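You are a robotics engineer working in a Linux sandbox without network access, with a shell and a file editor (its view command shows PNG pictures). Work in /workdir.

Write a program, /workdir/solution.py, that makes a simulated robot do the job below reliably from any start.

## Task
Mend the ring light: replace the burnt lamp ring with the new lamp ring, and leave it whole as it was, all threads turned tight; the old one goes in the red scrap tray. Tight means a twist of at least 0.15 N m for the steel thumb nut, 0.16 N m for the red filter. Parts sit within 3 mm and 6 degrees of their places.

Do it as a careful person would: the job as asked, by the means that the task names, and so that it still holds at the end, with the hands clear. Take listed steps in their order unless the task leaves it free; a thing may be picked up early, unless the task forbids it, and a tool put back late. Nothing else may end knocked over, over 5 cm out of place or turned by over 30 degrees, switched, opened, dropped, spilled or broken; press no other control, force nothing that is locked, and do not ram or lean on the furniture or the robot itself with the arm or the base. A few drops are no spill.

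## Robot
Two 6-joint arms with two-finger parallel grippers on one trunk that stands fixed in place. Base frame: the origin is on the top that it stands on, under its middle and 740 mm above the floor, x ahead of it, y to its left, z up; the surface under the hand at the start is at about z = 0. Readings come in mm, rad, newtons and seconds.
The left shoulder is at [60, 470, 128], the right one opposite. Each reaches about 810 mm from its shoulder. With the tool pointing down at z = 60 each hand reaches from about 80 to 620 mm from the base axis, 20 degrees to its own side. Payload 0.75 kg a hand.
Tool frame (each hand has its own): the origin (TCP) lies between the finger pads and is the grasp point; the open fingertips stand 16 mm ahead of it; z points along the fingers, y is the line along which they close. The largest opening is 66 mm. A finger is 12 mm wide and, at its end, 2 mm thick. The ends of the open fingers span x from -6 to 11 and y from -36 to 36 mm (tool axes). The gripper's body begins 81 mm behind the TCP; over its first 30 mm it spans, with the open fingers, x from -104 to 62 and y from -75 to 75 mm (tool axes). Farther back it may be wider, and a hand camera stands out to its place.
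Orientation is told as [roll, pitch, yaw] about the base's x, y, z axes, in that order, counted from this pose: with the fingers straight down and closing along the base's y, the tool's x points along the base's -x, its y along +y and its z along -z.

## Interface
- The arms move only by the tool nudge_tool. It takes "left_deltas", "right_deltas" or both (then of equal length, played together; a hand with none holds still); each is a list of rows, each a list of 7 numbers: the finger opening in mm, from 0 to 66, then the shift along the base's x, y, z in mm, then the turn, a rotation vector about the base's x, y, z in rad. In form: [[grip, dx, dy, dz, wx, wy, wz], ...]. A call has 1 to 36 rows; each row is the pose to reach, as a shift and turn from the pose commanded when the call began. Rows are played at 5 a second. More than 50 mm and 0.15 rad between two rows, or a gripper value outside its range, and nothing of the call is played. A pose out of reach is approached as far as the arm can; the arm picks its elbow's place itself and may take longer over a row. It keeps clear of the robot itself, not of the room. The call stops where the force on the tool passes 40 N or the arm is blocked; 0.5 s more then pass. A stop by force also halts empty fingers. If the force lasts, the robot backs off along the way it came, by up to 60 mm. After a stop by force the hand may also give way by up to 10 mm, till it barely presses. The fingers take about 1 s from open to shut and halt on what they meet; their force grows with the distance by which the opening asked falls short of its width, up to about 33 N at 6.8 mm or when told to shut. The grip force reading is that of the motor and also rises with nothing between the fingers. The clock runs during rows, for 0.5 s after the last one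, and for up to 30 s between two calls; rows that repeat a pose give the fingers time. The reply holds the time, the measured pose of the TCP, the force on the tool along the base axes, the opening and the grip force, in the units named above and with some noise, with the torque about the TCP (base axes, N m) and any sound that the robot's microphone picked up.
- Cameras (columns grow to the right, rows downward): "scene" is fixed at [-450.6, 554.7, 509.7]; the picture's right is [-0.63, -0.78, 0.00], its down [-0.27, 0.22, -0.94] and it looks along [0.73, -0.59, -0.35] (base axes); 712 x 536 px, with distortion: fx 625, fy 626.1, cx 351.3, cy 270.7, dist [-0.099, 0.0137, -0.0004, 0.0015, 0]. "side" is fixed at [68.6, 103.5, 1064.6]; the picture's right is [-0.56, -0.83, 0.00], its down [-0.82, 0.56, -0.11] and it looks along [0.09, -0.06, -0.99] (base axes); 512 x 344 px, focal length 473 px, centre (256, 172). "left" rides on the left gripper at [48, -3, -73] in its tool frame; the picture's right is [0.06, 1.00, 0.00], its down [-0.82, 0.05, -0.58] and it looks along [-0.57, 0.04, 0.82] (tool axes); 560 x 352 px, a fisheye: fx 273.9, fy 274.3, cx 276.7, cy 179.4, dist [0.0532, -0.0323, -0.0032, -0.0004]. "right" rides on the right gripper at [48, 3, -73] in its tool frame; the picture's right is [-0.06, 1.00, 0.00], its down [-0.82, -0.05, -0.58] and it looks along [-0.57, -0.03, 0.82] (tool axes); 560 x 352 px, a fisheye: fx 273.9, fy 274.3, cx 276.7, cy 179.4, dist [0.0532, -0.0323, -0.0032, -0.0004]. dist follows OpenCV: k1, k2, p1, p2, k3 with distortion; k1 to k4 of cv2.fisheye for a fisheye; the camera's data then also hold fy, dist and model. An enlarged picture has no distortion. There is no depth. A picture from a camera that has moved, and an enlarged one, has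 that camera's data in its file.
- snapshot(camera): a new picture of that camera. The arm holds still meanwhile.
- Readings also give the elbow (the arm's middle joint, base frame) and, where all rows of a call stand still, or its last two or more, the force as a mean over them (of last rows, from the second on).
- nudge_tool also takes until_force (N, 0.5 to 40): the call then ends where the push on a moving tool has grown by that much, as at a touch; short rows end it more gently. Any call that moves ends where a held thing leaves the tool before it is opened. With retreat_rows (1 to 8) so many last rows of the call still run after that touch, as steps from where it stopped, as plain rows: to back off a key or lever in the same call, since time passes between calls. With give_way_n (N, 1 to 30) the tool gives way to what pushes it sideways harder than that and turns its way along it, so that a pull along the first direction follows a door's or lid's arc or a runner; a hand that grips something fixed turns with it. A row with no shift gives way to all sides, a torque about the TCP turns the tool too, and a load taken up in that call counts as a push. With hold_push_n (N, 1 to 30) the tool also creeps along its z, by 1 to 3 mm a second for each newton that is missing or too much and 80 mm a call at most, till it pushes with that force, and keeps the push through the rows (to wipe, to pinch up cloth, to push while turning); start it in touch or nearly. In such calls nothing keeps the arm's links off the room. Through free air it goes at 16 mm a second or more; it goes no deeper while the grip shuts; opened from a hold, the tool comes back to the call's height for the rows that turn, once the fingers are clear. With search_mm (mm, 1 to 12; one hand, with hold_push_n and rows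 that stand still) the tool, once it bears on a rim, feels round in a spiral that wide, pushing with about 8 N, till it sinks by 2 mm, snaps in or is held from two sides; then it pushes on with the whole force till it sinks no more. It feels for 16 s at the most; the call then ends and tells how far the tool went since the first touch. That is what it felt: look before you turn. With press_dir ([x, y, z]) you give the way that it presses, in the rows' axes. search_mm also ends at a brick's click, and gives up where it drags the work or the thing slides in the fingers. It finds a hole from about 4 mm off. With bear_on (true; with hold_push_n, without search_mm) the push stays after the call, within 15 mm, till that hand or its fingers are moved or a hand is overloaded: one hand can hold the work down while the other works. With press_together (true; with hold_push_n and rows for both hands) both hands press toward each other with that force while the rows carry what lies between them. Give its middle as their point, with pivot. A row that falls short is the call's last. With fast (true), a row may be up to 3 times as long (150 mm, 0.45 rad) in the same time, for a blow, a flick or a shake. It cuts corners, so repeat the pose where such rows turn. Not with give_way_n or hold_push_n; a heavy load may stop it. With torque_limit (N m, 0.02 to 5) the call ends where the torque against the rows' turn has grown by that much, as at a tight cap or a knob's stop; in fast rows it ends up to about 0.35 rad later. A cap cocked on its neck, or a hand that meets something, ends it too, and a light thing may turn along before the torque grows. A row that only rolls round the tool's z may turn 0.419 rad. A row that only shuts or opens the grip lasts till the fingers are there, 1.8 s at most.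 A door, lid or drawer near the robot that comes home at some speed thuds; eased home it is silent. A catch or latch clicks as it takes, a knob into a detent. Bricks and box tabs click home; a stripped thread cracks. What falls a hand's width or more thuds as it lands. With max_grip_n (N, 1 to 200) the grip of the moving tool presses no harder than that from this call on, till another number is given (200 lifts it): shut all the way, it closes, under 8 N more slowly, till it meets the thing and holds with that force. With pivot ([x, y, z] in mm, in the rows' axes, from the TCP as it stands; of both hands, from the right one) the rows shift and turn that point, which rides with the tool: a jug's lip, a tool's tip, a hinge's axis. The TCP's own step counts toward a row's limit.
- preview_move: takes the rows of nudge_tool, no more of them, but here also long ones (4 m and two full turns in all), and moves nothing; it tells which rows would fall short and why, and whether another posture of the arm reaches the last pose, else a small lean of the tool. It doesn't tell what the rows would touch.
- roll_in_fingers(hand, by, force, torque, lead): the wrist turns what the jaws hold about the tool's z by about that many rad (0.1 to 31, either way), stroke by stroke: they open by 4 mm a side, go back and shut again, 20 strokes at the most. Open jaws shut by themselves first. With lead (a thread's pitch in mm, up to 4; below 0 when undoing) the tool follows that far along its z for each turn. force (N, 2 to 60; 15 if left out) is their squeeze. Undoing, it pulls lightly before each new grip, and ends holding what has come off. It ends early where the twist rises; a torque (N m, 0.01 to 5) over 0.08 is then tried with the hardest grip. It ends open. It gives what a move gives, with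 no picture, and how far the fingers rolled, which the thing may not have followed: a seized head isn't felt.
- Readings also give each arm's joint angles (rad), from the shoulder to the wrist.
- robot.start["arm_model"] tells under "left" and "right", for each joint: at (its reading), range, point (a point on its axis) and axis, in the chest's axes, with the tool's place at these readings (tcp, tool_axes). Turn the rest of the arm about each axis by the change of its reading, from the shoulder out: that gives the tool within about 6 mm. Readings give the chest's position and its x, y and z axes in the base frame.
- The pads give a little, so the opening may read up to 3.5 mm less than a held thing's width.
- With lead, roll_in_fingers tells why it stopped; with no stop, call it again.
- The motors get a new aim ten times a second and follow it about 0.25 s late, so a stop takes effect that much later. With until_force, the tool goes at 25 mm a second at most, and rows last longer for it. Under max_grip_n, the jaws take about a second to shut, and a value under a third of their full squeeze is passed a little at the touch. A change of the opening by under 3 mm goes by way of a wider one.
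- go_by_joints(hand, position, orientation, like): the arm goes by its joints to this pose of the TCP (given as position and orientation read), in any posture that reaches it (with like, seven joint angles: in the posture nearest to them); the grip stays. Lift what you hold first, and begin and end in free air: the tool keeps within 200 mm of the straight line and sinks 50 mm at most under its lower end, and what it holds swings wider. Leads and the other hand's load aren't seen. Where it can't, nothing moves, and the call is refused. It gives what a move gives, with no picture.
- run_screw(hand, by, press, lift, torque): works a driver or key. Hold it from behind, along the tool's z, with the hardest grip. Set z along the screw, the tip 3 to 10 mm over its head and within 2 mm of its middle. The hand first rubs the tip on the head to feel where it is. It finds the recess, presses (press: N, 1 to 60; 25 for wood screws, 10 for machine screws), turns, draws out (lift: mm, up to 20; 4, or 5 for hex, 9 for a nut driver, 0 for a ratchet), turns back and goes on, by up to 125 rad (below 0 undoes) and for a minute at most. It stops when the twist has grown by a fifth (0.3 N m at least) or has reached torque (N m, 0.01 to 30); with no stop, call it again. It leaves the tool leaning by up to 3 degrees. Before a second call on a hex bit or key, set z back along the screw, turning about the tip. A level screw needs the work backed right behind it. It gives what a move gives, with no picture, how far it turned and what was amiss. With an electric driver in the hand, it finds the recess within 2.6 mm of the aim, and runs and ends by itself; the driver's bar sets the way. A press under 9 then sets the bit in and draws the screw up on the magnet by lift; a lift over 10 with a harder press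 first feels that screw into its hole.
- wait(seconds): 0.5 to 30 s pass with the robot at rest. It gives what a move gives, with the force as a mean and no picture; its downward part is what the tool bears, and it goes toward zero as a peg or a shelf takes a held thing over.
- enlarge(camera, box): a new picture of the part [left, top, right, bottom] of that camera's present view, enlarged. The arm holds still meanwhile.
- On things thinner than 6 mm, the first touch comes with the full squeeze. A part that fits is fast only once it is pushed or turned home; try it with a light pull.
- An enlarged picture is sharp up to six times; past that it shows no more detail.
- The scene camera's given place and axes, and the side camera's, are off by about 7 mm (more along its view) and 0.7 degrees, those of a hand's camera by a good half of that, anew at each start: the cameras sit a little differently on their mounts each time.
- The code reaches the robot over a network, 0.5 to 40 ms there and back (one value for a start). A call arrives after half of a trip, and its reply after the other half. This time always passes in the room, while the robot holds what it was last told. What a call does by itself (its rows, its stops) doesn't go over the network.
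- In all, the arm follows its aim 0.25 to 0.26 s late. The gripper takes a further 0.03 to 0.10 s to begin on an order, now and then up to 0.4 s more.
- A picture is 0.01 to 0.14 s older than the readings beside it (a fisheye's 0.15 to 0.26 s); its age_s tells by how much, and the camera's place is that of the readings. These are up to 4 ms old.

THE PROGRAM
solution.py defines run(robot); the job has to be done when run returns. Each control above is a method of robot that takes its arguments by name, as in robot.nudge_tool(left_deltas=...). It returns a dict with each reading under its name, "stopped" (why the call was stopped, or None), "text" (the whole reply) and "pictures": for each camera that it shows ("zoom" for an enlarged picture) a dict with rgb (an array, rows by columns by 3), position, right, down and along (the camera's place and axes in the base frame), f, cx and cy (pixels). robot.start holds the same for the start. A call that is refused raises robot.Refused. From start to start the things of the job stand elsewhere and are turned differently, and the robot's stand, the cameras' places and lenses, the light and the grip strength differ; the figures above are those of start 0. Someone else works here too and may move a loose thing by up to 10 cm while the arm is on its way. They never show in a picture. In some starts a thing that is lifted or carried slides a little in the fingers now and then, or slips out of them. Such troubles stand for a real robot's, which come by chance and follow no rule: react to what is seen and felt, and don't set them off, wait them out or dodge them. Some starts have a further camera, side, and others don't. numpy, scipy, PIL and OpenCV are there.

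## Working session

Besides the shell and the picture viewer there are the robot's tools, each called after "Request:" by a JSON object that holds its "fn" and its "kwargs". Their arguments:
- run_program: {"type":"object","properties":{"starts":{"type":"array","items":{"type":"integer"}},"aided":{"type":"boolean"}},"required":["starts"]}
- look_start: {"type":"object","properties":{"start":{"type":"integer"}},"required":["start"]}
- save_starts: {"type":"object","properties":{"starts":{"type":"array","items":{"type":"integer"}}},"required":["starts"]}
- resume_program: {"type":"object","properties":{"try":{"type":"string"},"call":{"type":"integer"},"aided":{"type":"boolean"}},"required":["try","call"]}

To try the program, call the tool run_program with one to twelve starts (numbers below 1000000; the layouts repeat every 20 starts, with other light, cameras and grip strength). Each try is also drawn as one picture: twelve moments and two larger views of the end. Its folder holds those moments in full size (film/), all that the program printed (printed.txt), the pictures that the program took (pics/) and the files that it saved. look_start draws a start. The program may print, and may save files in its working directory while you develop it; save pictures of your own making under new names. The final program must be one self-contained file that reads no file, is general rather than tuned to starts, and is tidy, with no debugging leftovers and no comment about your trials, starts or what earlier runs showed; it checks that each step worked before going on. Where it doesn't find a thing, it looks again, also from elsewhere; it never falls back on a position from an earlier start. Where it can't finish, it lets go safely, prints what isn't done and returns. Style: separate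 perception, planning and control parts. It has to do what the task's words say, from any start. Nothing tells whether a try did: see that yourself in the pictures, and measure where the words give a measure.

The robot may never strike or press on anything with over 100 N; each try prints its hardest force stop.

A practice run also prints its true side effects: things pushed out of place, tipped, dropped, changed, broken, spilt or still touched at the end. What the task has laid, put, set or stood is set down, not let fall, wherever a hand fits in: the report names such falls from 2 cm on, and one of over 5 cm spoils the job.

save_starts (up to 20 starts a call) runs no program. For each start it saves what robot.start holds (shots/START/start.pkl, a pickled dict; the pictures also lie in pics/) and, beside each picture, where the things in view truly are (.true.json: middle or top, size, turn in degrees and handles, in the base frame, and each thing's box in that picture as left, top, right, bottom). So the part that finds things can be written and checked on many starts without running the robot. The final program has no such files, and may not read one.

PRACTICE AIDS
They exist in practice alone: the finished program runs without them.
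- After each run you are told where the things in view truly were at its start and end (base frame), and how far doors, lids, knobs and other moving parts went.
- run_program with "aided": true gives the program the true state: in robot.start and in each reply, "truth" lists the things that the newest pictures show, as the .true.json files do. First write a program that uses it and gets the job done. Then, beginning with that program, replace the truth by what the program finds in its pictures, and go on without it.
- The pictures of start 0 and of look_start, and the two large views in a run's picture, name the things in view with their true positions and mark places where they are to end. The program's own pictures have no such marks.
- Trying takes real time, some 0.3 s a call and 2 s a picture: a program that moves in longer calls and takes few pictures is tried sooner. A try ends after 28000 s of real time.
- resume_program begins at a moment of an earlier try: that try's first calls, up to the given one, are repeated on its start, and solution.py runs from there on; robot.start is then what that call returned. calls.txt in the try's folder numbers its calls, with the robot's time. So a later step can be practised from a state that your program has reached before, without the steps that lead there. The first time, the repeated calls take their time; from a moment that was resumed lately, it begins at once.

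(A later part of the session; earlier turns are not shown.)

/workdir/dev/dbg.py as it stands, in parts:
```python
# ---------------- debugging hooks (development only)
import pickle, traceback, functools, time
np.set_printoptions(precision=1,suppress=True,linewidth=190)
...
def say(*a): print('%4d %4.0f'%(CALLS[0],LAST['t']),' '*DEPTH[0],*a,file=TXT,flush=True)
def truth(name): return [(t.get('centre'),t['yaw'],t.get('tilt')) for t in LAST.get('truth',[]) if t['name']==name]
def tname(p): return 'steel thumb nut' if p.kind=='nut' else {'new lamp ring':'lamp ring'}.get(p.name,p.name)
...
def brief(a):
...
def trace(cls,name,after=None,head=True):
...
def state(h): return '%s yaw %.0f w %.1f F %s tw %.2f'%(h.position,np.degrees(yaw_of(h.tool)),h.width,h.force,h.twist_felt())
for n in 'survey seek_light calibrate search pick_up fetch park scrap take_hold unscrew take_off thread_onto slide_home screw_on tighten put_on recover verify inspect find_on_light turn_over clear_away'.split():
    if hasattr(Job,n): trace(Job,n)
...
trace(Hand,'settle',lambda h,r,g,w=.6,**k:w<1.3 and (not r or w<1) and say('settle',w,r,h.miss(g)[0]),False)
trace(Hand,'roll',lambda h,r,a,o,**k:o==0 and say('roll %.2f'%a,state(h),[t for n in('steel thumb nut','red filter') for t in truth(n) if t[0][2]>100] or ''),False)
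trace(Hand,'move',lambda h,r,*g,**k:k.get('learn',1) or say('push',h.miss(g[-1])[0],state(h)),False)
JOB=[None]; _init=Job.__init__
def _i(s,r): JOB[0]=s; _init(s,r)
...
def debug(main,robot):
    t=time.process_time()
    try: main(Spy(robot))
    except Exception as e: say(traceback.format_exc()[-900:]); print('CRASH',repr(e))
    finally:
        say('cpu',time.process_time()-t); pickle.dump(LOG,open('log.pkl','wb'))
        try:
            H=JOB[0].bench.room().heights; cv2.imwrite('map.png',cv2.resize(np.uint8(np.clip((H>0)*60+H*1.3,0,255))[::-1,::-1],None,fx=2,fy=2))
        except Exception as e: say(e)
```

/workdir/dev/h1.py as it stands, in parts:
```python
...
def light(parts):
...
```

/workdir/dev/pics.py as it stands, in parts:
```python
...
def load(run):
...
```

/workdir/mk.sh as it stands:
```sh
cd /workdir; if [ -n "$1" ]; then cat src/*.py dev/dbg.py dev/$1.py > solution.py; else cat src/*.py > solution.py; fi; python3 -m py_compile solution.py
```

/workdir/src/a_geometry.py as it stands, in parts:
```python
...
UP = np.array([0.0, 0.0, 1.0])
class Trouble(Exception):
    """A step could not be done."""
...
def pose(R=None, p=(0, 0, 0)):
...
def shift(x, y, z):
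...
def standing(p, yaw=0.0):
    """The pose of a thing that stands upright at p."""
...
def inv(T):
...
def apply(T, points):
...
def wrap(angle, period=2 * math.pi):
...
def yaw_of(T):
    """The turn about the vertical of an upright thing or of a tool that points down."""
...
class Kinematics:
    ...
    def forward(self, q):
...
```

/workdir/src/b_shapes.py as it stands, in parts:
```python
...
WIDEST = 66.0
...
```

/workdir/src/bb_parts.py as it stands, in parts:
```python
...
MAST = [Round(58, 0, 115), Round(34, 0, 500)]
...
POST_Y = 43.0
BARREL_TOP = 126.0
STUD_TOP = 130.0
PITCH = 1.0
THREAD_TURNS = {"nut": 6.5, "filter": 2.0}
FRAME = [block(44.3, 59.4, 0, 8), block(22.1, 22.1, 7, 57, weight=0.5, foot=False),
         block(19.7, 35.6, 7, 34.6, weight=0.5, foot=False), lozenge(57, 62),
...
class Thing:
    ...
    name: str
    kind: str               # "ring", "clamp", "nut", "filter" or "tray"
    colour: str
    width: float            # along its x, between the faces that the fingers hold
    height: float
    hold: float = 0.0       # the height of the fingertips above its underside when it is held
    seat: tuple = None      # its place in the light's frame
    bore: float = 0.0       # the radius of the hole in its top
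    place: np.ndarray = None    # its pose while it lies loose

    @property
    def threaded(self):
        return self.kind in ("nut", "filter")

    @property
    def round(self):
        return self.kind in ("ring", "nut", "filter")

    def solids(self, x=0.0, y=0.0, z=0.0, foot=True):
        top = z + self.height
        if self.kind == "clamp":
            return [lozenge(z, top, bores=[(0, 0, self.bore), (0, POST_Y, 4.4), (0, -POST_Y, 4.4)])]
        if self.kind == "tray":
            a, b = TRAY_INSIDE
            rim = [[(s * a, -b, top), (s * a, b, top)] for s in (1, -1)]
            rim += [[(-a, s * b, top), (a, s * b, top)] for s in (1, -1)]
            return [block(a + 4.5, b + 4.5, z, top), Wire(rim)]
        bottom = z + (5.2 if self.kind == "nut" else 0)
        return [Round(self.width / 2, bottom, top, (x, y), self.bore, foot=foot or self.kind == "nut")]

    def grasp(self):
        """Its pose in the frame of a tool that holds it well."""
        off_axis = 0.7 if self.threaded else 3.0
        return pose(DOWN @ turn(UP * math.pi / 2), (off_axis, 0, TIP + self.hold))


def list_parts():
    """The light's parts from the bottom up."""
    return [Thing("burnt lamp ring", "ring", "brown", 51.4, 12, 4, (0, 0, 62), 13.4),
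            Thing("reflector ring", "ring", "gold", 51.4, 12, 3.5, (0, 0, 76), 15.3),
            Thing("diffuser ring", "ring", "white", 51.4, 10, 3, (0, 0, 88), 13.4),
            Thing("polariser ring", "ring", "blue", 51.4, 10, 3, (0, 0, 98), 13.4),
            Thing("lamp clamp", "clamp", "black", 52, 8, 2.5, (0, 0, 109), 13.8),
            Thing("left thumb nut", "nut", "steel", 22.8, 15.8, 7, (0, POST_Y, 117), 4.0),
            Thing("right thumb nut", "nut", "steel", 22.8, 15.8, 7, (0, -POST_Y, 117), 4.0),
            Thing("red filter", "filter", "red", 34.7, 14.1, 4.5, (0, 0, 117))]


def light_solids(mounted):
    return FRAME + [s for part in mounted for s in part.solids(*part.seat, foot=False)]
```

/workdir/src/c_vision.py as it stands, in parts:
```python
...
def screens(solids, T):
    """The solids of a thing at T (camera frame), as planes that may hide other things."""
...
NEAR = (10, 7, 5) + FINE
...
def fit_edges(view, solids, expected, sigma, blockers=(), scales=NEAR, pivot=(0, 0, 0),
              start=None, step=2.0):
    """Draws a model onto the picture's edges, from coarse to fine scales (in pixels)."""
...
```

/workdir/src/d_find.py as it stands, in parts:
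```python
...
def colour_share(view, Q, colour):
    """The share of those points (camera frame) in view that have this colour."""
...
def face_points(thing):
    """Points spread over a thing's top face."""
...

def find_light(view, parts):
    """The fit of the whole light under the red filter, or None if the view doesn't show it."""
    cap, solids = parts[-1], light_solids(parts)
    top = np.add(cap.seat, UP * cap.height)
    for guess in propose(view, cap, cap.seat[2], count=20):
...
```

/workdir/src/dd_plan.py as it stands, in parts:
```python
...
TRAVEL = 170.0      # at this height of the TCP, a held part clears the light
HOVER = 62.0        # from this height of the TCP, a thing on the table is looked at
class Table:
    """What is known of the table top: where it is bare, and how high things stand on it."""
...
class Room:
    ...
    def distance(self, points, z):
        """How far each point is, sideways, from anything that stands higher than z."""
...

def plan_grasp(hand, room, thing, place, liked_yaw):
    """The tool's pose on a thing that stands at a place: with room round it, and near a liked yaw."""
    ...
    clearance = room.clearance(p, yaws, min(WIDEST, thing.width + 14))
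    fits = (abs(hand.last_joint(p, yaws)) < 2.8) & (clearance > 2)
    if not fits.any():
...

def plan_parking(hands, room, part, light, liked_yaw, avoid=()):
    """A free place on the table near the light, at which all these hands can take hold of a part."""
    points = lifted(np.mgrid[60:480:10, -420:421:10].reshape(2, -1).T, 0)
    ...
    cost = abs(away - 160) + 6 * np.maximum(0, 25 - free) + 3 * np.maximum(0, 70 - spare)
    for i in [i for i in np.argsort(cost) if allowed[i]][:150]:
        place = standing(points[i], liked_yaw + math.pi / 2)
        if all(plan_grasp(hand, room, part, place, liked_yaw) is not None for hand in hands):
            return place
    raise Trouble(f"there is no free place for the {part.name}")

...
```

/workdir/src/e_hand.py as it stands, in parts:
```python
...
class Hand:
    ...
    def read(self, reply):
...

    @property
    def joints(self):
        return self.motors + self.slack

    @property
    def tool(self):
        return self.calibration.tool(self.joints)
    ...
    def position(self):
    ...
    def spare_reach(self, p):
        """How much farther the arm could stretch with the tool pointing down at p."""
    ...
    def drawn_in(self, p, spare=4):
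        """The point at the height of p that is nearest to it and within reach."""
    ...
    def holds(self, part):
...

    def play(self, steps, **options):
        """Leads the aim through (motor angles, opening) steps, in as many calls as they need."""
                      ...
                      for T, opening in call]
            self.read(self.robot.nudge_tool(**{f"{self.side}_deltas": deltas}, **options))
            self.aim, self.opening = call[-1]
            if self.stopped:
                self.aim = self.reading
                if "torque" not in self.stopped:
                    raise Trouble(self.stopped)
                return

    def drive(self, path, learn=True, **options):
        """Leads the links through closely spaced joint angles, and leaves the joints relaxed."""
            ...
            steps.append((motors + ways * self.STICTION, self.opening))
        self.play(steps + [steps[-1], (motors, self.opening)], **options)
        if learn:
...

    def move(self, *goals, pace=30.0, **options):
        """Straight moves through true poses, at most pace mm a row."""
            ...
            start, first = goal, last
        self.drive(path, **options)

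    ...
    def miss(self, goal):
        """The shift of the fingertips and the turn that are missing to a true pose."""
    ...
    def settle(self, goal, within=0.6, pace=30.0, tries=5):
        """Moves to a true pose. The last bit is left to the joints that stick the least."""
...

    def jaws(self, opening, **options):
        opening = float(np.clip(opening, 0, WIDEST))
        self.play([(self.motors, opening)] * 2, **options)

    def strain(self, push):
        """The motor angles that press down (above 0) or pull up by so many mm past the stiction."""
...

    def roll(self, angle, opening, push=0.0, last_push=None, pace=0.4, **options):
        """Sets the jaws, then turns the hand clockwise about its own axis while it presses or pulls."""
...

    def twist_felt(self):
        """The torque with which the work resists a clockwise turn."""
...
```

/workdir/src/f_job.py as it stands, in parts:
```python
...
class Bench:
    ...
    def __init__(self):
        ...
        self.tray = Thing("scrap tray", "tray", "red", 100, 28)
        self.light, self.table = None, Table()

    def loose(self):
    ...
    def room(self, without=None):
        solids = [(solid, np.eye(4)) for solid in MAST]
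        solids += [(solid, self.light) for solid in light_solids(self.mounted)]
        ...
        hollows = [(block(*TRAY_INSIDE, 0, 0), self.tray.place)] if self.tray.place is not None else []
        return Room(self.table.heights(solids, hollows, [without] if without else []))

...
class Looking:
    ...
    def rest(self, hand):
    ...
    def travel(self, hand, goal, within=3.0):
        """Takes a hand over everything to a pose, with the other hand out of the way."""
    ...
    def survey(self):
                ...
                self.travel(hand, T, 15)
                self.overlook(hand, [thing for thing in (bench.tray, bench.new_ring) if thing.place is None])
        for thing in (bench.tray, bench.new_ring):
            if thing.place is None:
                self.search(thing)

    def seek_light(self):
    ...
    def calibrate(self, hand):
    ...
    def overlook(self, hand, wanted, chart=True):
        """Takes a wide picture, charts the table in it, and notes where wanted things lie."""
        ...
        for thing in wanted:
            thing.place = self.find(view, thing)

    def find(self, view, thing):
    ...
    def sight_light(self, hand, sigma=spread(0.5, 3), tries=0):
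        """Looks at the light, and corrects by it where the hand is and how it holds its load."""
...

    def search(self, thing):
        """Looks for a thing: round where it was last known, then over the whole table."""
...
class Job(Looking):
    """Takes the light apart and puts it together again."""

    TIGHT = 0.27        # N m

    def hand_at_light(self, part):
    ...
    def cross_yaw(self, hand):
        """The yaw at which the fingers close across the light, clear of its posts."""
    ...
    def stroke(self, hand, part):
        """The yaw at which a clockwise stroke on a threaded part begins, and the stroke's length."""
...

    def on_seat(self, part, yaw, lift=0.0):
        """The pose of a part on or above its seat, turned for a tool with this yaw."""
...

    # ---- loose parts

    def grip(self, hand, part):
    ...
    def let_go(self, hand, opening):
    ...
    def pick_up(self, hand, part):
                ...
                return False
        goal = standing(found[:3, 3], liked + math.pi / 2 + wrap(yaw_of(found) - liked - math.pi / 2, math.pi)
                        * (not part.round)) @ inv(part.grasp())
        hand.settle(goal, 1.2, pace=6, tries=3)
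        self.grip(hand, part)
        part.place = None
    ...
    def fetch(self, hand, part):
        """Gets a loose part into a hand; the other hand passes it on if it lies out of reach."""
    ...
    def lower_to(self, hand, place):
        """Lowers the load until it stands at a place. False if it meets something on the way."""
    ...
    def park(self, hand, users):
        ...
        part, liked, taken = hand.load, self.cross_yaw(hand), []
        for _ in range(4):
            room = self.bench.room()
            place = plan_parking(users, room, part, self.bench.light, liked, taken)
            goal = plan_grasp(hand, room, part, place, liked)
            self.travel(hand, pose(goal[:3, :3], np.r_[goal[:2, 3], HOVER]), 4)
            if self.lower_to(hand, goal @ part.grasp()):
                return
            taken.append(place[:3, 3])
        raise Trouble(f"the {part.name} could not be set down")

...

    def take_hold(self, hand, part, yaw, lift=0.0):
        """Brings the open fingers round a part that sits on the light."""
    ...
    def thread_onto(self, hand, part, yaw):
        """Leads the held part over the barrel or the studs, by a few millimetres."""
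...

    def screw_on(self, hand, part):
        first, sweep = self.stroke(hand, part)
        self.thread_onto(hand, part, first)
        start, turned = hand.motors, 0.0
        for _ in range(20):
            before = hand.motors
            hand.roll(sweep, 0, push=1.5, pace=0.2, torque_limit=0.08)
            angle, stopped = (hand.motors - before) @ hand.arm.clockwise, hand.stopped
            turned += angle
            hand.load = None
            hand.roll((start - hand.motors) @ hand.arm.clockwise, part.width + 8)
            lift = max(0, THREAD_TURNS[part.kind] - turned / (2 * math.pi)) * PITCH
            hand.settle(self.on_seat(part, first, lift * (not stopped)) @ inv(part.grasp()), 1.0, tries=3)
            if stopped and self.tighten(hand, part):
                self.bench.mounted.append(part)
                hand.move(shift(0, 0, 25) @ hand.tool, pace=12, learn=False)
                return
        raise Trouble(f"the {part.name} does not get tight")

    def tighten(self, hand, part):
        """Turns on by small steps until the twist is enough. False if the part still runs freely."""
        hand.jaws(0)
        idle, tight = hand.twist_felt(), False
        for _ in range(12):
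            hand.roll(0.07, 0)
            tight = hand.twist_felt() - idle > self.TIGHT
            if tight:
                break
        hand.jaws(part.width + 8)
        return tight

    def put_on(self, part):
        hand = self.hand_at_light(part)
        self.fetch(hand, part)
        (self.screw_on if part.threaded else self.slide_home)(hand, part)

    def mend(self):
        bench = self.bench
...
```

```bash
cd /workdir && python3 - <<'E'
def sub(f,a,b):
    s=open(f).read(); assert s.count(a)==1,(f,a,s.count(a)); open(f,'w').write(s.replace(a,b))
H='src/e_hand.py'; J='src/f_job.py'; P='src/dd_plan.py'
sub(H,'''            self.read(self.robot.nudge_tool(**{f"{self.side}_deltas": deltas}, **options))
            self.aim, self.opening = call[-1]
''','''            reply = self.robot.nudge_tool(**{f"{self.side}_deltas": deltas}, **options)
            self.read(reply)
            self.aim, self.opening = call[-1]
            if "out of reach" in reply["text"]:
                self.aim = self.arm.forward(self.motors + self.sag)
''')
sub(P,'''def plan_grasp(hand, room, thing, place, liked_yaw):''','''def plan_grasp(hand, room, thing, place, liked_yaw, margin=2):''')
sub(P,"& (clearance > 2)","& (clearance > margin)")
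sub(P,'''def plan_parking(hands, room, part, light, liked_yaw, avoid=()):
    """A free place on the table near the light, at which all these hands can take hold of a part."""''','''def plan_parking(hands, others, room, part, light, liked_yaw, avoid=()):
    """A free place near the light at which all these hands can take hold of a part.

    Places that the other hands reach too are kept for passing things on.
    """''')
sub(P,'''    for i in [i for i in np.argsort(cost) if allowed[i]][:150]:
        place = standing(points[i], liked_yaw + math.pi / 2)
        if all(plan_grasp(hand, room, part, place, liked_yaw) is not None for hand in hands):
            return place
''','''    for hand in others:
        cost += 90 * (hand.spare_reach(points + UP * HOVER) > -20)
    for margin in (16, 9):
        for i in [i for i in np.argsort(cost) if allowed[i]][:150]:
            place = standing(points[i], liked_yaw + math.pi / 2)
            if all(plan_grasp(hand, room, part, place, liked_yaw, margin) is not None for hand in hands):
                return place
''')
sub(J,"self.light, self.table = None, Table()","self.light, self.mast, self.table = None, np.eye(4), Table()")
sub(J,"[(solid, np.eye(4)) for solid in MAST]","[(solid, self.mast) for solid in MAST]")
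sub(J,"[without] if without else []))","[t for t in self.loose() if t is without]))")
sub(J,'''                self.overlook(hand, [thing for thing in (bench.tray, bench.new_ring) if thing.place is None])
''','''                self.overlook(hand, [thing for thing in (bench.tray, bench.new_ring) if thing.place is None
                                     or np.linalg.norm((thing.place - hand.camera)[:2, 3]) < 150])
        bench.mast = shift(*np.mean([hand.calibration.x[12:14] for hand in self.hands], axis=0), 0)
''')
sub(J,'''            thing.place = self.find(view, thing)
''','''            found = self.find(view, thing)
            thing.place = thing.place if found is None else found
''')
sub(J,'''        for _ in range(4):
            room = self.bench.room()
            place = plan_parking(users, room, part, self.bench.light, liked, taken)
            goal = plan_grasp(hand, room, part, place, liked)
            self.travel(hand, pose(goal[:3, :3], np.r_[goal[:2, 3], HOVER]), 4)
            if self.lower_to(hand, goal @ part.grasp()):
                return
            taken.append(place[:3, 3])
''','''        others = [h for h in self.hands if h not in users]
        for _ in range(5):
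            place = plan_parking(users, others, self.bench.room(), part, self.bench.light, liked, taken)
            taken.append(place[:3, 3])
            goal = plan_grasp(hand, self.bench.room(), part, place, liked)
            self.travel(hand, pose(goal[:3, :3], hand.drawn_in(np.r_[apply(goal, (-48, 0, 0))[:2], TRAVEL])), 12)
            self.overlook(hand, [])
            room = self.bench.room()
            goal = plan_grasp(hand, room, part, place, yaw_of(goal))
            if goal is None or room.distance(place[:3, 3], 0) < part.width / 2 + 8:
                continue
            self.travel(hand, pose(goal[:3, :3], np.r_[goal[:2, 3], HOVER]), 4)
            if self.lower_to(hand, goal @ part.grasp()):
                return
''')
s=open(J).read()
a=s.index("    def screw_on("); b=s.index("    def put_on(")
s=s[:a]+'''    def screw_on(self, hand, part):
        first, sweep = self.stroke(hand, part)
        self.thread_onto(hand, part, first)
        start, turns, needed = hand.motors, 0.0, THREAD_TURNS[part.kind]
        hand.load, stopped = None, False
        for _ in range(25):
            hand.roll((start - hand.motors) @ hand.arm.clockwise, part.width + 8)
            hand.settle(self.on_seat(part, first, max(0, needed - turns) * PITCH) @ inv(part.grasp()), 1.0, tries=3)
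            before = hand.motors
            if stopped or turns > needed + 1.5:
                stopped = False
                if self.tighten(hand, part):
                    say('turns',turns)
                    self.bench.mounted.append(part)
                    hand.move(shift(0, 0, 25) @ hand.tool, pace=12, learn=False)
                    return
            else:
                hand.roll(sweep, 0, push=1.5, torque_limit=0.13)
                stopped = hand.stopped
            turns += (hand.motors - before) @ hand.arm.clockwise / (2 * math.pi)
        raise Trouble(f"the {part.name} does not get tight")

    def tighten(self, hand, part):
        """Turns on by small steps till the fingers slip. False if the part still runs freely."""
        hand.jaws(0)
        twists = []
        while len(twists) < 22 and sum(twist > 0.14 for twist in twists[:-12]) < 2:
            hand.roll(0.08, 0)
            twists.append(hand.twist_felt())
            if len(twists) >= 9 and max(twists) < 0.14:
                break
        hand.jaws(part.width + 8)
        return np.mean(sorted(twists)[-3:]) > self.TIGHT

'''+s[b:]
s=s.replace("TIGHT = 0.27 ","TIGHT = 0.2 ")
s=s.replace('''        goal = standing(found[:3, 3], liked + math.pi / 2 + wrap(yaw_of(found) - liked - math.pi / 2, math.pi)
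                        * (not part.round)) @ inv(part.grasp())
        hand.settle(goal, 1.2, pace=6, tries=3)
''','''        yaw = liked + math.pi / 2
        if not part.round:
            yaw += wrap(yaw_of(found) - yaw, math.pi)
        hand.settle(standing(found[:3, 3], yaw) @ inv(part.grasp()), 1.2, pace=6, tries=3)
''')
open(J,'w').write(s)

D='dev/dbg.py'
s=open(D).read()
s=s.replace("JOB=[None];","""class _P(pickle.Pickler):
    def persistent_id(s,o):
        if isinstance(o,Spy): return 'robot'
        if isinstance(o,type) and o.__module__==__name__: return o.__name__
def checkpoint(j):
    os.makedirs('ck',exist_ok=True); _P(open('ck_%d.pkl'%CALLS[0],'wb')).dump(j)
def restore(path,robot):
    class U(pickle.Unpickler):
        def persistent_load(s,n): return robot if n=='robot' else globals()[n]
    j=U(open(path,'rb')).load(); JOB[0]=j; CALLS[0]=int(path.split('_')[-1][:-4]); return j
def _ck(name):
    f=getattr(Job,name)
    def g(s,*a): checkpoint(s); return f(s,*a)
    setattr(Job,name,g)
for n in('take_off','put_on','recover'):
    if hasattr(Job,n): _ck(n)
JOB=[None];""").replace("import pickle,","import os, pickle,").replace("os.makedirs('ck',exist_ok=True); ","")
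s=s.replace("""trace(Hand,'roll',lambda h,r,a,o,**k:o==0 and say(""","""TW=[]
trace(Job,'tighten',lambda j,r,h,p:(say('tighten',r,' '.join(TW),[t for n in('steel thumb nut','red filter') for t in truth(n) if t[0][2]>100] or ''),TW.clear()),False)
trace(Hand,'roll',lambda h,r,a,o,**k:o==0 and (TW.append('%.2f'%h.twist_felt()) if 0<a<.1 else say(""").replace("""if t[0][2]>100] or ''),False)
trace(Hand,'move'""","""if t[0][2]>100] or '')),False)
trace(Hand,'move'""").replace(" screw_on tighten "," screw_on ").replace("say(traceback.format_exc()[-900:])","say(repr(e) if isinstance(e,Trouble) else traceback.format_exc()[-1500:])")
open(D,'w').write(s)
E
sh mk.sh full
```

```text
(no output)
```

Request:
{"fn": "run_program", "kwargs": {"starts": [0,1,3,7], "aided": true}}

```text
start 0: the program ran to its end; ended at 861 s after 464 calls; force stops 0; side effects: none; picture: runs/014_start0/film.png
truly, at the start (base frame, mm): lamp ring middle [128.0, 112.0, 7.0], turned 10.0 degrees; reflector ring middle [260.0, 80.0, 82.0], turned -90.0 degrees; diffuser ring middle [260.0, 80.0, 93.0], turned -90.0 degrees; polariser ring middle [260.0, 80.0, 103.0], turned -90.0 degrees; lamp clamp middle [260.0, 80.0, 113.0], turned -90.0 degrees; steel thumb nut middle [260.0, 123.0, 125.0], turned -90.0 degrees; steel thumb nut middle [260.0, 37.0, 125.0], turned -90.0 degrees; red filter middle [260.0, 80.0, 124.0], turned -90.0 degrees; burnt lamp ring middle [260.0, 80.0, 69.0], turned -90.0 degrees; red scrap tray top [230.0, -220.0, 4.0], turned -90.0 degrees; ring light leaflet middle [505.0, 198.0, 133.0], turned -80.0 degrees; scrap tray middle [230.0, -220.0, 14.0], turned -90.0 degrees
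truly, at the end (base frame, mm): lamp ring middle [260.0, 80.0, 69.0], turned -1.0 degrees; reflector ring middle [260.0, 81.0, 82.0], turned -88.0 degrees; diffuser ring middle [260.0, 80.0, 93.0], turned -90.0 degrees; polariser ring middle [260.0, 80.0, 103.0], turned -90.0 degrees; lamp clamp middle [260.0, 80.0, 113.0], turned -90.0 degrees; steel thumb nut middle [260.0, 123.0, 125.0], turned 140.0 degrees; steel thumb nut middle [212.0, 235.0, 8.0], turned -72.0 degrees; red filter middle [303.0, 236.0, 7.0], turned 30.0 degrees; burnt lamp ring middle [230.0, -214.0, 11.0], turned -9.0 degrees; red scrap tray top [227.0, -215.0, 4.0], turned -90.0 degrees; ring light leaflet middle [505.0, 198.0, 133.0], turned -80.0 degrees; scrap tray middle [227.0, -215.0, 14.0], turned -90.0 degrees; pen pot middle [600.0, -420.0, 49.0], turned -90.0 degrees
CRASH Trouble('stopped in row 20 (left hand): the held thing left the tool; the commanded pose is now the measured one')

start 1: the program ran to its end; ended at 917 s after 502 calls; force stops 0; side effects: none; picture: runs/014_start1/film.png
truly, at the start (base frame, mm): lamp ring middle [226.0, -146.0, 7.0], turned -85.0 degrees; reflector ring middle [260.0, 30.0, 82.0], turned -90.0 degrees; diffuser ring middle [260.0, 30.0, 93.0], turned -90.0 degrees; polariser ring middle [260.0, 30.0, 103.0], turned -90.0 degrees; lamp clamp middle [260.0, 30.0, 113.0], turned -90.0 degrees; steel thumb nut middle [260.0, 73.0, 125.0], turned -90.0 degrees; steel thumb nut middle [260.0, -13.0, 125.0], turned -90.0 degrees; red filter middle [260.0, 30.0, 124.0], turned -90.0 degrees; burnt lamp ring middle [260.0, 30.0, 69.0], turned -90.0 degrees; red scrap tray top [230.0, -270.0, 4.0], turned -90.0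 degrees; ring light leaflet middle [443.0, 60.0, 133.0], turned -97.0 degrees; scrap tray middle [230.0, -270.0, 14.0], turned -90.0 degrees
truly, at the end (base frame, mm): lamp ring middle [259.0, 30.0, 69.0], turned 154.0 degrees; reflector ring middle [261.0, 30.0, 82.0], turned -79.0 degrees; diffuser ring middle [260.0, 29.0, 93.0], turned -82.0 degrees; polariser ring middle [261.0, 30.0, 103.0], turned 21.0 degrees; lamp clamp middle [261.0, 30.0, 113.0], turned -90.0 degrees; steel thumb nut middle [260.0, 73.0, 125.0], turned 127.0 degrees; steel thumb nut middle [148.0, -142.0, 8.0], turned 31.0 degrees; red filter middle [245.0, 187.0, 7.0], turned -107.0 degrees; burnt lamp ring middle [233.0, -271.0, 11.0], turned 37.0 degrees; red scrap tray top [230.0, -270.0, 4.0], turned -90.0 degrees; ring light leaflet middle [443.0, 60.0, 133.0], turned -97.0 degrees; scrap tray middle [230.0, -270.0, 14.0], turned -90.0 degrees; pen pot middle [600.0, -470.0, 49.0], turned -90.0 degrees
CRASH Trouble('stopped in row 3 (left hand): the held thing left the tool; the commanded pose is now the measured one')

start 3: the program ran to its end; ended at 993 s after 576 calls; force stops 0; side effects: rl nut0 is still touched; picture: runs/014_start3/film.png
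truly, at the start (base frame, mm): lamp ring middle [153.0, -113.0, 7.0], turned -78.0 degrees; reflector ring middle [310.0, 30.0, 82.0], turned -90.0 degrees; diffuser ring middle [310.0, 30.0, 93.0], turned -90.0 degrees; polariser ring middle [310.0, 30.0, 103.0], turned -90.0 degrees; lamp clamp middle [310.0, 30.0, 113.0], turned -90.0 degrees; steel thumb nut middle [310.0, 73.0, 125.0], turned -90.0 degrees; steel thumb nut middle [310.0, -13.0, 125.0], turned -90.0 degrees; red filter middle [310.0, 30.0, 124.0], turned -90.0 degrees; burnt lamp ring middle [310.0, 30.0, 69.0], turned -90.0 degrees; red scrap tray top [280.0, -270.0, 4.0], turned -90.0 degrees; scrap tray middle [280.0, -270.0, 14.0], turned -90.0 degrees; ring light leaflet middle [573.0, -61.0, 133.0], turned -93.0 degrees
truly, at the end (base frame, mm): lamp ring middle [310.0, 31.0, 69.0], turned 131.0 degrees; reflector ring middle [311.0, 30.0, 82.0], turned -90.0 degrees; diffuser ring middle [310.0, 29.0, 93.0], turned -90.0 degrees; polariser ring middle [311.0, 30.0, 103.0], turned -88.0 degrees; lamp clamp middle [310.0, 29.0, 113.0], turned -90.0 degrees; steel thumb nut middle [310.0, 73.0, 125.0], turned 160.0 degrees; steel thumb nut middle [377.0, -112.0, 8.0], turned 27.0 degrees; red filter middle [379.0, 175.0, 7.0], turned -102.0 degrees; burnt lamp ring middle [284.0, -270.0, 11.0], turned 1.0 degrees; red scrap tray top [280.0, -270.0, 4.0], turned -90.0 degrees; scrap tray middle [280.0, -270.0, 14.0], turned -90.0 degrees; ring light leaflet middle [573.0, -61.0, 133.0], turned -93.0 degrees
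CRASH Trouble('stopped in row 12 (left hand): the held thing left the tool; the commanded pose is now the measured one')

start 7: the program ran to its end; ended at 903 s after 498 calls; force stops 0; side effects: none; picture: runs/014_start7/film.png
truly, at the start (base frame, mm): lamp ring middle [323.0, -118.0, 7.0], turned -15.0 degrees; reflector ring middle [360.0, 30.0, 82.0], turned -90.0 degrees; diffuser ring middle [360.0, 30.0, 93.0], turned -90.0 degrees; polariser ring middle [360.0, 30.0, 103.0], turned -90.0 degrees; lamp clamp middle [360.0, 30.0, 113.0], turned -90.0 degrees; steel thumb nut middle [360.0, 73.0, 125.0], turned -90.0 degrees; steel thumb nut middle [360.0, -13.0, 125.0], turned -90.0 degrees; red filter middle [360.0, 30.0, 124.0], turned -90.0 degrees; burnt lamp ring middle [360.0, 30.0, 69.0], turned -90.0 degrees; red scrap tray top [259.0, 2.0, 4.0], turned -87.0 degrees; scrap tray middle [259.0, 2.0, 14.0], turned -87.0 degrees; ring light leaflet middle [545.0, -26.0, 133.0], turned -103.0 degrees
truly, at the end (base frame, mm): lamp ring middle [361.0, 30.0, 69.0], turned 114.0 degrees; reflector ring middle [361.0, 30.0, 82.0], turned -88.0 degrees; diffuser ring middle [361.0, 30.0, 93.0], turned -90.0 degrees; polariser ring middle [360.0, 31.0, 103.0], turned -80.0 degrees; lamp clamp middle [360.0, 30.0, 113.0], turned -90.0 degrees; steel thumb nut middle [360.0, 73.0, 125.0], turned 124.0 degrees; steel thumb nut middle [240.0, -128.0, 8.0], turned 49.0 degrees; red filter middle [367.0, 188.0, 7.0], turned -87.0 degrees; burnt lamp ring middle [263.0, 4.0, 11.0], turned -159.0 degrees; red scrap tray top [259.0, 2.0, 4.0], turned -87.0 degrees; scrap tray middle [259.0, 2.0, 14.0], turned -87.0 degrees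; ring light leaflet middle [545.0, -26.0, 133.0], turned -103.0 degrees
CRASH Trouble('stopped in row 14 (left hand): the held thing left the tool; the commanded pose is now the measured one')
```

```bash
cd /workdir && for s in 0 1 3 7; do echo == $s; sed -n '/> screw_on/,$p' runs/014_start$s/log.txt | grep -E "roll|STOP|TEXT|tighten|settle 1" | sed -e 's/stopped in //' -e 's/; the commanded.*//' | cut -c1-150 | tail -$([ $s = 3 ] && echo 34 || echo 11); done
```

```text
== 0
 434  798    settle 1.0 False [-0.3 -0.7  0.2]
 435  802    roll 5.30 [276.8 139.7 143.1] yaw 150 w 22.4 F [ 1.2 -1.3  9.1] tw 0.02 [([260.0, 123.0, 127.0], -15.0, 0)]
 439  810    settle 1.0 False [-0.1 -0.6  1.4]
 440  814    STOPPED row 12 (left hand): the torque grew by the amount asked
 440  814    roll 5.30 [277.9 138.1 140.8] yaw -56 w 22.2 F [-0.1 -0.5  1.5] tw -0.05 [([260.0, 123.0, 127.0], -160.0, 0)]
 444  820    settle 1.0 False [ 0.8 -0.6 -1.4]
 455  832    tighten False 0.09 0.07 0.05 0.05 0.03 -0.01 0.04 0.06 0.04 [([260.0, 123.0, 127.0], 164.0, 0)]
 458  840    roll 5.30 [275.1 140.4 141.8] yaw 149 w 22.5 F [-1.6  1.2  1.4] tw 0.04 [([260.0, 123.0, 126.0], -135.0, 0)]
 461  851    roll 5.30 [276.5 139.9 141.1] yaw 149 w 22.3 F [-0.7  0.6  3.2] tw 0.04 [([260.0, 123.0, 125.0], -43.0, 0)]
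 464  861    STOPPED row 20 (left hand): the held thing left the tool
 464  861    ! roll row 20 (left hand): the held thing left the tool
== 1
 472  841    roll 5.30 [262.   96.6 146.3] yaw 146 w 22.9 F [-0.8 -0.7  5.9] tw -0.03 [([260.0, 73.0, 129.0], -16.0, 0)]
 475  852    roll 5.30 [262.5  96.6 145.5] yaw 146 w 22.3 F [ 1.  -2.3  4.9] tw 0.05 [([260.0, 73.0, 128.0], 39.0, 0)]
 477  860    roll 5.30 [262.1  96.6 144.7] yaw 146 w 22.4 F [ 1.  -3.4  5.2] tw 0.05 [([260.0, 73.0, 128.0], 97.0, 0)]
 481  872    roll 5.30 [263.4  94.8 143.5] yaw 146 w 22.1 F [ 0.5 -1.5  9.9] tw 0.02 [([260.0, 73.0, 127.0], 156.0, 0)]
 485  883    roll 5.30 [262.6  95.3 143.1] yaw 146 w 22.5 F [-2.3  3.6  6. ] tw 0.03 [([260.0, 73.0, 126.0], -144.0, 0)]
 487  892    roll 5.30 [263.1  94.9 141.9] yaw 146 w 22.1 F [-0.4  1.6  7.8] tw 0.05 [([260.0, 73.0, 125.0], -85.0, 0)]
 489  900    STOPPED row 12 (left hand): the torque grew by the amount asked
 489  900    roll 5.30 [263.1  95.4 141.7] yaw -62 w 22.0 F [-1.   3.1 -0.1] tw -0.26 [([260.0, 73.0, 125.0], 129.0, 0)]
 493  907    settle 1.0 False [-1.   0.1 -4.7]
 502  917    STOPPED row 3 (left hand): the held thing left the tool
 502  917    ! roll row 3 (left hand): the held thing left the tool
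== 3
 474  816    roll 5.30 [321.   69.7 145.2] yaw 150 w 22.9 F [-0.1  0.5 -0.1] tw 0.02 [([310.0, 73.0, 130.0], -95.0, 0)]
 477  827    roll 5.30 [321.6  68.6 145.4] yaw 150 w 22.6 F [ 1.8 -2.4  0.1] tw 0.05 [([310.0, 73.0, 129.0], -38.0, 0)]
 481  834    settle 1.0 False [-0.7  0.5 -1. ]
 482  837    STOPPED row 7 (left hand): the torque grew by the amount asked
 482  837    roll 5.30 [321.3  68.2 145.7] yaw 48 w 22.3 F [-0.7  2.3  0.5] tw -0.02 [([310.0, 73.0, 129.0], -83.0, 0)]
 486  842    settle 1.0 False [-0.5 -0.3 -3.7]
 497  854    tighten False 0.04 0.04 0.02 0.03 0.00 -0.02 0.03 0.04 -0.01 [([310.0, 73.0, 129.0], -119.0, 0)]
 500  860    STOPPED row 5 (left hand): the torque grew by the amount asked
 500  860    roll 5.30 [321.3  68.3 145.5] yaw 81 w 22.8 F [-1.7  4.   0.2] tw -0.03 [([310.0, 73.0, 129.0], -131.0, 0)]
 504  865    settle 1.0 False [ 0.9  0.2 -0.8]
 515  877    tighten False 0.00 0.03 0.04 0.06 0.02 -0.01 0.03 0.02 0.02 [([310.0, 73.0, 129.0], -172.0, 0)]
 519  890    roll 5.30 [322.   68.  144.3] yaw 150 w 22.3 F [ 3.2 -6.5  7.2] tw -0.01 [([310.0, 73.0, 128.0], -109.0, 0)]
 523  898    settle 1.0 False [0.4 0.1 0.7]
 524  902    STOPPED row 14 (left hand): the torque grew by the amount asked
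 524  902    roll 5.30 [321.1  68.4 143.3] yaw -98 w 22.4 F [-2.   4.3 -0.4] tw -0.06 [([310.0, 73.0, 127.0], 64.0, 0)]
 528  909    settle 1.0 False [-1.1 -0.5 -1.2]
 539  921    tighten False 0.03 0.06 0.02 0.06 0.07 0.08 0.08 0.08 0.06 [([310.0, 73.0, 127.0], 40.0, 0)]
 543  926    settle 1.0 False [-0.  -0.3 -2.6]
 544  931    roll 5.30 [320.4  69.  144.3] yaw 150 w 22.1 F [-2.4  2.2 -0.7] tw 0.02 [([310.0, 73.0, 126.0], 101.0, 0)]
 548  939    settle 1.0 False [ 0.1 -0.3 -0.9]
 549  945    roll 5.30 [319.9  69.4 141.1] yaw 150 w 22.3 F [-1.8  1.1  0.5] tw 0.02 [([310.0, 73.0, 126.0], 161.0, 0)]
 552  956    roll 5.30 [321.   68.7 139.6] yaw 150 w 22.2 F [0.4 0.2 0.2] tw 0.05 [([310.0, 73.0, 125.0], -138.0, 0)]
 556  966    STOPPED row 11 (left hand): the torque grew by the amount asked
 556  966    roll 5.30 [309.2  73.5 140.7] yaw -22 w 13.0 F [-4.6  7.  -0.5] tw 0.03 [([310.0, 73.0, 125.0], 160.0, 0)]
 560  972    settle 1.0 False [17.9 16.1 -2.7]
 571  984    tighten False 0.07 0.04 0.05 -0.00 0.04 0.04 0.04 0.03 0.05 [([310.0, 73.0, 125.0], 160.0, 0)]
 575  989    settle 1.0 False [-3.5 -3.   3.8]
 576  993    STOPPED row 12 (left hand): the held thing left the tool
 576  993    ! roll row 12 (left hand): the held thing left the tool
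== 7
 461  816    roll 5.30 [346.3  73.4 143.5] yaw 67 w 22.3 F [ 0.3 -0.5  0.5] tw 0.02 [([360.0, 73.0, 129.0], -100.0, 0)]
 465  821    settle 1.0 False [-1.7 -0.  -3.8]
 476  833    tighten False 0.04 0.06 0.04 0.07 0.05 0.02 0.03 0.05 0.06 [([360.0, 73.0, 129.0], -132.0, 0)]
 480  844    roll 5.30 [346.   72.1 144.5] yaw 157 w 22.4 F [ 3.6 -5.2  6.4] tw 0.04 [([360.0, 73.0, 128.0], -69.0, 0)]
 484  852    settle 1.0 False [-0.6  0.3  1.6]
 485  858    roll 5.30 [345.5  72.3 141.4] yaw 157 w 22.4 F [ 4.4 -7.9  5. ] tw 0.03 [([360.0, 73.0, 127.0], -9.0, 0)]
 489  870    roll 5.30 [346.1  72.  142.7] yaw 158 w 22.1 F [ 5.9 -7.7  5.2] tw 0.04 [([360.0, 73.0, 126.0], 52.0, 0)]
 492  881    roll 5.30 [347.   71.8 141.8] yaw 157 w 22.1 F [ 5.8 -8.4  5.2] tw 0.03 [([360.0, 73.0, 126.0], 112.0, 0)]
 495  894    roll 5.30 [346.6  71.6 141.3] yaw 157 w 22.0 F [ 4.2 -4.4  1.7] tw 0.04 [([360.0, 73.0, 125.0], 172.0, 0)]
 498  903    STOPPED row 14 (left hand): the held thing left the tool
 498  903    ! roll row 14 (left hand): the held thing left the tool
```

```bash
cd /workdir && python3 - <<'E'
def sub(f,a,b):
    s=open(f).read(); assert s.count(a)==1,(f,a,s.count(a)); open(f,'w').write(s.replace(a,b))
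def between(f,a,b,new):
    s=open(f).read(); i=s.index(a); j=s.index(b,i) if b else len(s); open(f,'w').write(s[:i]+new+s[j:])
H='src/e_hand.py'; J='src/f_job.py'; P='src/dd_plan.py'; B='src/bb_parts.py'; F='src/d_find.py'
sub(B,'''THREAD_TURNS = {"nut": 6.5, "filter": 2.0}
''','')
sub(B,'''    place: np.ndarray = None    # its pose while it lies loose
''','''    lift: float = 0.0       # how far above its seat it sits while it is on the light
    place: np.ndarray = None    # its pose while it lies loose
''')
sub(B,'''    def solids(self, x=0.0''','''    @property
    def entry(self):
        """The lift at which it comes free of the barrel or the studs."""
        return (STUD_TOP if self.kind in ("clamp", "nut") else BARREL_TOP) - self.seat[2]

    def solids(self, x=0.0''')
sub(B,'''    def grasp(self):
        """Its pose in the frame of a tool that holds it well."""
        off_axis = 0.7 if self.threaded else 3.0
''','''    def grasp(self, spinning=False):
        """Its pose in the frame of a tool that holds it mid-pad, or on its axis to spin it."""
        off_axis = 0.7 if spinning else 2.8
''')
sub(B,'22.8, 15.8, 7, (0, POST_Y','22.8, 15.8, 5.5, (0, POST_Y')
sub(B,'22.8, 15.8, 7, (0, -POST_Y','22.8, 15.8, 5.5, (0, -POST_Y')
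sub(B,'part.solids(*part.seat, foot=False)]','part.solids(*(part.seat + UP * part.lift), foot=False)]')
sub(F,'''def find_light(''','''def find_on_light(view, part, light, others, lifts):
    """How far above its seat a part sits on the light (camera frame), or None if it is not there."""
    seat, blockers = light @ shift(*part.seat), view.blockers + screens(light_solids(others), light)
    sigma = np.r_[0.008, 0.008, 0.004, 0.4, 0.4, 3]
    fits = [fit_edges(view, part.solids(foot=False), seat @ shift(0, 0, lift), sigma, blockers, NEAR[2:],
                      (0, 0, part.height), step=1.0) for lift in lifts]
    fits = [fit for fit in fits if colour_share(view, apply(fit.T, face_points(part)), part.colour) > 0.3]
    best = max(fits, key=lambda fit: fit.score, default=None)
    if best is None or best.score < 0.45:
        return None
    return apply(inv(seat) @ best.T, UP * part.height)[2] - part.height


def find_light(''')
sub(H,'''    def jaws(self, opening, **options):
        opening = float(np.clip(opening, 0, WIDEST))
        self.play([(self.motors, opening)] * 2, **options)
''','''    def jaws(self, opening):
        self.play([(self.motors, min(opening, WIDEST))] * 2)
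''')
sub(H,'''    def play(self, steps, **options):''','''    def play(self, steps, squeeze=200):''')
sub(H,'''deltas}, **options)''','''deltas}, max_grip_n=squeeze)''')
sub(H,'''                if "torque" not in self.stopped:
                    raise Trouble(self.stopped)
                return
''','''                raise Trouble(self.stopped)
''')
sub(H,"def drive(self, path, learn=True, **options):","def drive(self, path, learn=True):")
sub(H,"(motors, self.opening)], **options)","(motors, self.opening)])")
sub(H,"def move(self, *goals, pace=30.0, **options):","def move(self, *goals, pace=30.0, learn=True):")
sub(H,"self.drive(path, **options)","self.drive(path, learn)")
between(H,"    def roll(","    def twist_felt",'''    def roll(self, angle, opening, push=0.0, last_push=0.0, squeeze=200):
        """Sets the jaws, then turns the hand clockwise about its own axis while it presses or pulls."""
        count = math.ceil(abs(angle) / 0.4)
        during, after = self.strain(push), self.strain(last_push)
        steps = [(self.motors, self.opening), (self.motors, opening)] if opening != self.opening else []
        steps += [(during, opening)] * bool(push)
        steps += [(during + self.arm.clockwise * angle * (i + 1) / count, opening) for i in range(count)]
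        self.play(steps + [(after + self.arm.clockwise * angle, opening)] * 2, squeeze)

''')
sub(J,'''    def search(self, thing):''','''    def sight_part(self, hand, part, lifts=None):
        """Looks at the light and notes how high a part sits on it. False if it is not there."""
        bench = self.bench
        others = [other for other in bench.mounted if other is not part]
        view = self.sight_light(hand)
        lift = find_on_light(view, part, inv(view.camera) @ bench.light, others, lifts or [part.lift])
        if lift is not None:
            part.lift = max(lift, 0.0)
        return lift is not None

    def search(self, thing):''')
between(J,"    def on_seat(","    # ---- loose",'''    def on_seat(self, part, yaw, lift):
        """The pose of a part on or above its seat, turned for a tool with this yaw."""
        return standing(self.bench.seat(part)[:3, 3] + UP * lift, yaw + math.pi / 2)

''')
between(J,"    def take_hold(","    def mend(",'''    def surround(self, hand, part, yaw, spinning=False):
        """Centres the open fingers round a part that sits on the light."""
        hand.settle(self.on_seat(part, yaw, part.lift) @ inv(part.grasp(spinning)), 0.9, pace=5, tries=4)

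    def approach(self, hand, part, yaw):
        """Brings the open fingers down round a part that sits on the light."""
        goal = self.on_seat(part, yaw, part.lift) @ inv(part.grasp())
        self.travel(hand, shift(0, 0, max(part.height + 12, 160 - goal[2, 3])) @ goal, 2)
        hand.jaws(part.width + (8 if part.threaded else 13))
        self.sight_light(hand)
        hand.settle(shift(0, 0, part.height - part.hold + 3) @ goal, 0.9, pace=12, tries=3)
        if not self.sight_part(hand, part):
            self.bench.mounted.remove(part)
            raise Trouble(f"the {part.name} is not on the light")
        self.surround(hand, part, yaw)

    def unscrew(self, hand, part):
        first, sweep = self.stroke(hand, part)
        self.approach(hand, part, first - sweep)
        hand.roll(-0.7, 0)
        hand.roll(0.7, part.width + 8)
        for _ in range(15):
            self.surround(hand, part, first - sweep, spinning=True)
            height = hand.position[2]
            hand.roll(-sweep, 0, last_push=-5)
            if not hand.holds(part):
                raise Trouble(f"the fingers missed the {part.name}")
            if hand.position[2] > height + 2.5 and hand.force[2] > -12:
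                for _ in range(2):
                    hand.play([(hand.strain(-5), 0)] * 3)
                if hand.position[2] > height + 6.5:
                    hand.load, hand.grip = part, part.grasp(spinning=True)
                    return
            hand.roll(sweep, part.width + 8)
            part.lift += PITCH * sweep / (2 * math.pi)
            self.sight_part(hand, part)
        raise Trouble(f"the {part.name} does not come off")

    def take_off(self, part):
        """Takes the topmost part off the light, and keeps it in the hand."""
        hand = self.hand_at_light(part)
        if part.threaded:
            self.unscrew(hand, part)
        else:
            self.approach(hand, part, self.cross_yaw(hand))
            self.grip(hand, part)
        self.bench.mounted.remove(part)
        clear = STUD_TOP + 8 - (hand.tool @ hand.grip)[2, 3]
        hand.move(shift(0, 0, clear) @ hand.tool, pace=6, learn=False)
        self.sight_light(hand)
        return hand

    def lead_in(self, hand, part, yaw):
        """Leads the held part over the barrel or the studs, by a few millimetres."""
        def goal(above):
            return self.on_seat(part, yaw, part.entry + above) @ inv(hand.grip)

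        self.travel(hand, goal(11), 2)
        for _ in range(4):
            self.sight_light(hand)
            hand.settle(goal(4), 0.7, pace=6, tries=4)
            self.sight_light(hand)
            hand.settle(goal(3), 0.6, pace=6, tries=4)
            hand.move(goal(-8), pace=2.5, learn=False)
            self.sight_light(hand)
            if hand.miss(goal(-3.5))[0][2] > 0:
                return
            hand.move(goal(8), pace=6, learn=False)
        raise Trouble(f"the {part.name} does not go on")

    def set_on(self, hand, part, yaw):
        """Lowers the held part onto its seat, or onto the start of its thread, and lets go."""
        self.lead_in(hand, part, yaw)
        if not part.threaded:
            hand.move(self.on_seat(part, yaw, -3) @ inv(hand.grip), pace=5, learn=False)
        part.lift = max(0.0, (hand.tool @ hand.grip)[2, 3] - part.seat[2])
        if part.lift > 4 and not part.threaded:
            raise Trouble(f"the {part.name} sticks")
        self.let_go(hand, part.width + (8 if part.threaded else 12))
        self.bench.mounted.append(part)

    def screw_down(self, hand, part):
        """Runs a part down its thread with a grip so light that it slips at the seat, and tightens it."""
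        first, sweep = self.stroke(hand, part)
        for _ in range(20):
            if not self.sight_part(hand, part):
                raise Trouble(f"the {part.name} is not on its thread")
            if part.lift < 0.8 and self.tighten(hand, part, first):
                return
            self.surround(hand, part, first, spinning=True)
            hand.roll(sweep, 0, push=1.5, squeeze=10)
            hand.roll(-sweep, part.width + 8)
            part.lift = max(0.0, part.lift - PITCH * sweep / (2 * math.pi))
        raise Trouble(f"the {part.name} does not get tight")

    def tighten(self, hand, part, yaw):
        """Turns a part on in short bouts, as hard as the fingers can. False if it runs freely."""
        firm = 0
        for _ in range(6):
            self.surround(hand, part, yaw)
            twists = []
            for _ in range(6):
                hand.roll(0.1, 0)
                twists.append(hand.twist_felt())
            hand.roll(-0.6, part.width + 8)
            twist = np.mean(sorted(twists)[-2:])
            firm += twist > self.TIGHT
            if firm == 2 or twist < 0.1:
                break
        return firm == 2

    def put_on(self, part):
        hand = self.hand_at_light(part)
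        yaw = self.stroke(hand, part)[0] if part.threaded else self.cross_yaw(hand)
        if part in self.bench.mounted:
            self.approach(hand, part, yaw)
        else:
            self.fetch(hand, part)
            self.set_on(hand, part, yaw)
        if part.threaded:
            self.screw_down(hand, part)
        hand.move(shift(0, 0, 22) @ hand.tool, pace=12, learn=False)
        self.sight_part(hand, part)

''')
D='dev/dbg.py'
sub(D,"take_hold unscrew take_off thread_onto slide_home screw_on","approach unscrew take_off set_on screw_down")
sub(D,"TW=[]\n","""TW=[]
def onl(p): return [(t[0][2],t[1],t[2]) for t in truth(tname(p)) if t[0][2]>60 and (p.kind!='nut' or (t[0][1]>min(u[0][1] for u in truth('lamp clamp') or [t]))==(p.seat[1]>0))] or ''
_fol=find_on_light
def find_on_light(v,p,*a):
    r=_fol(v,p,*a); say('lift',p.name,brief(r),onl(p)); LOG[-1]['part']=(p.name,p.lift,r); return r
""")
sub(D,"lambda j,r,h,p:(say('tighten',r,' '.join(TW),[t for n in('steel thumb nut','red filter') for t in truth(n) if t[0][2]>100] or '')","lambda j,r,h,p,y:(say('tighten',r,' '.join(TW),onl(p))")
sub(D,"if 0<a<.1 else say('roll %.2f'%a,state(h),[t for n in('steel thumb nut','red filter') for t in truth(n) if t[0][2]>100] or ''))","if 0<a<.15 else say('roll %.2f'%a,state(h)))")
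E
cat > dev/res.py <<'E'
def main(robot):
    import glob
    j=restore(RES,robot); b=j.bench
    for p,q in zip(b.parts,list_parts()): p.hold=q.hold
    for part in (b.new_ring,*b.parts[1:]):
        if part not in b.mounted: j.put_on(part)
    for h in j.hands: j.rest(h)
def run(robot): debug(main,robot)
E
ls runs/014_start0/ck*; grep "put_on left" runs/014_start*/log.txt
```

```text
runs/014_start0/ck_111.pkl
runs/014_start0/ck_151.pkl
runs/014_start0/ck_170.pkl
runs/014_start0/ck_190.pkl
runs/014_start0/ck_208.pkl
runs/014_start0/ck_225.pkl
runs/014_start0/ck_266.pkl
runs/014_start0/ck_288.pkl
runs/014_start0/ck_309.pkl
runs/014_start0/ck_336.pkl
runs/014_start0/ck_35.pkl
runs/014_start0/ck_360.pkl
runs/014_start0/ck_381.pkl
runs/014_start0/ck_73.pkl
runs/014_start0/log.txt: 381  706  > put_on left thumb nut
runs/014_start1/log.txt: 441  789  > put_on left thumb nut
runs/014_start3/log.txt: 448  775  > put_on left thumb nut
runs/014_start7/log.txt: 427  752  > put_on left thumb nut
```

```bash
cd /workdir && cat > dev/e6.py <<'E'
def main(robot):
    j=Job(robot); b=j.bench; j.seek_light()
    for part in (b.parts[7],b.parts[5]):
        h=j.hand_at_light(part)
        if not h.calibration.fingers: j.calibrate(h)
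        j.take_off(part); j.put_on(part)
def run(robot): debug(main,robot)
E
sh mk.sh e6
```

```text
(no output)
```

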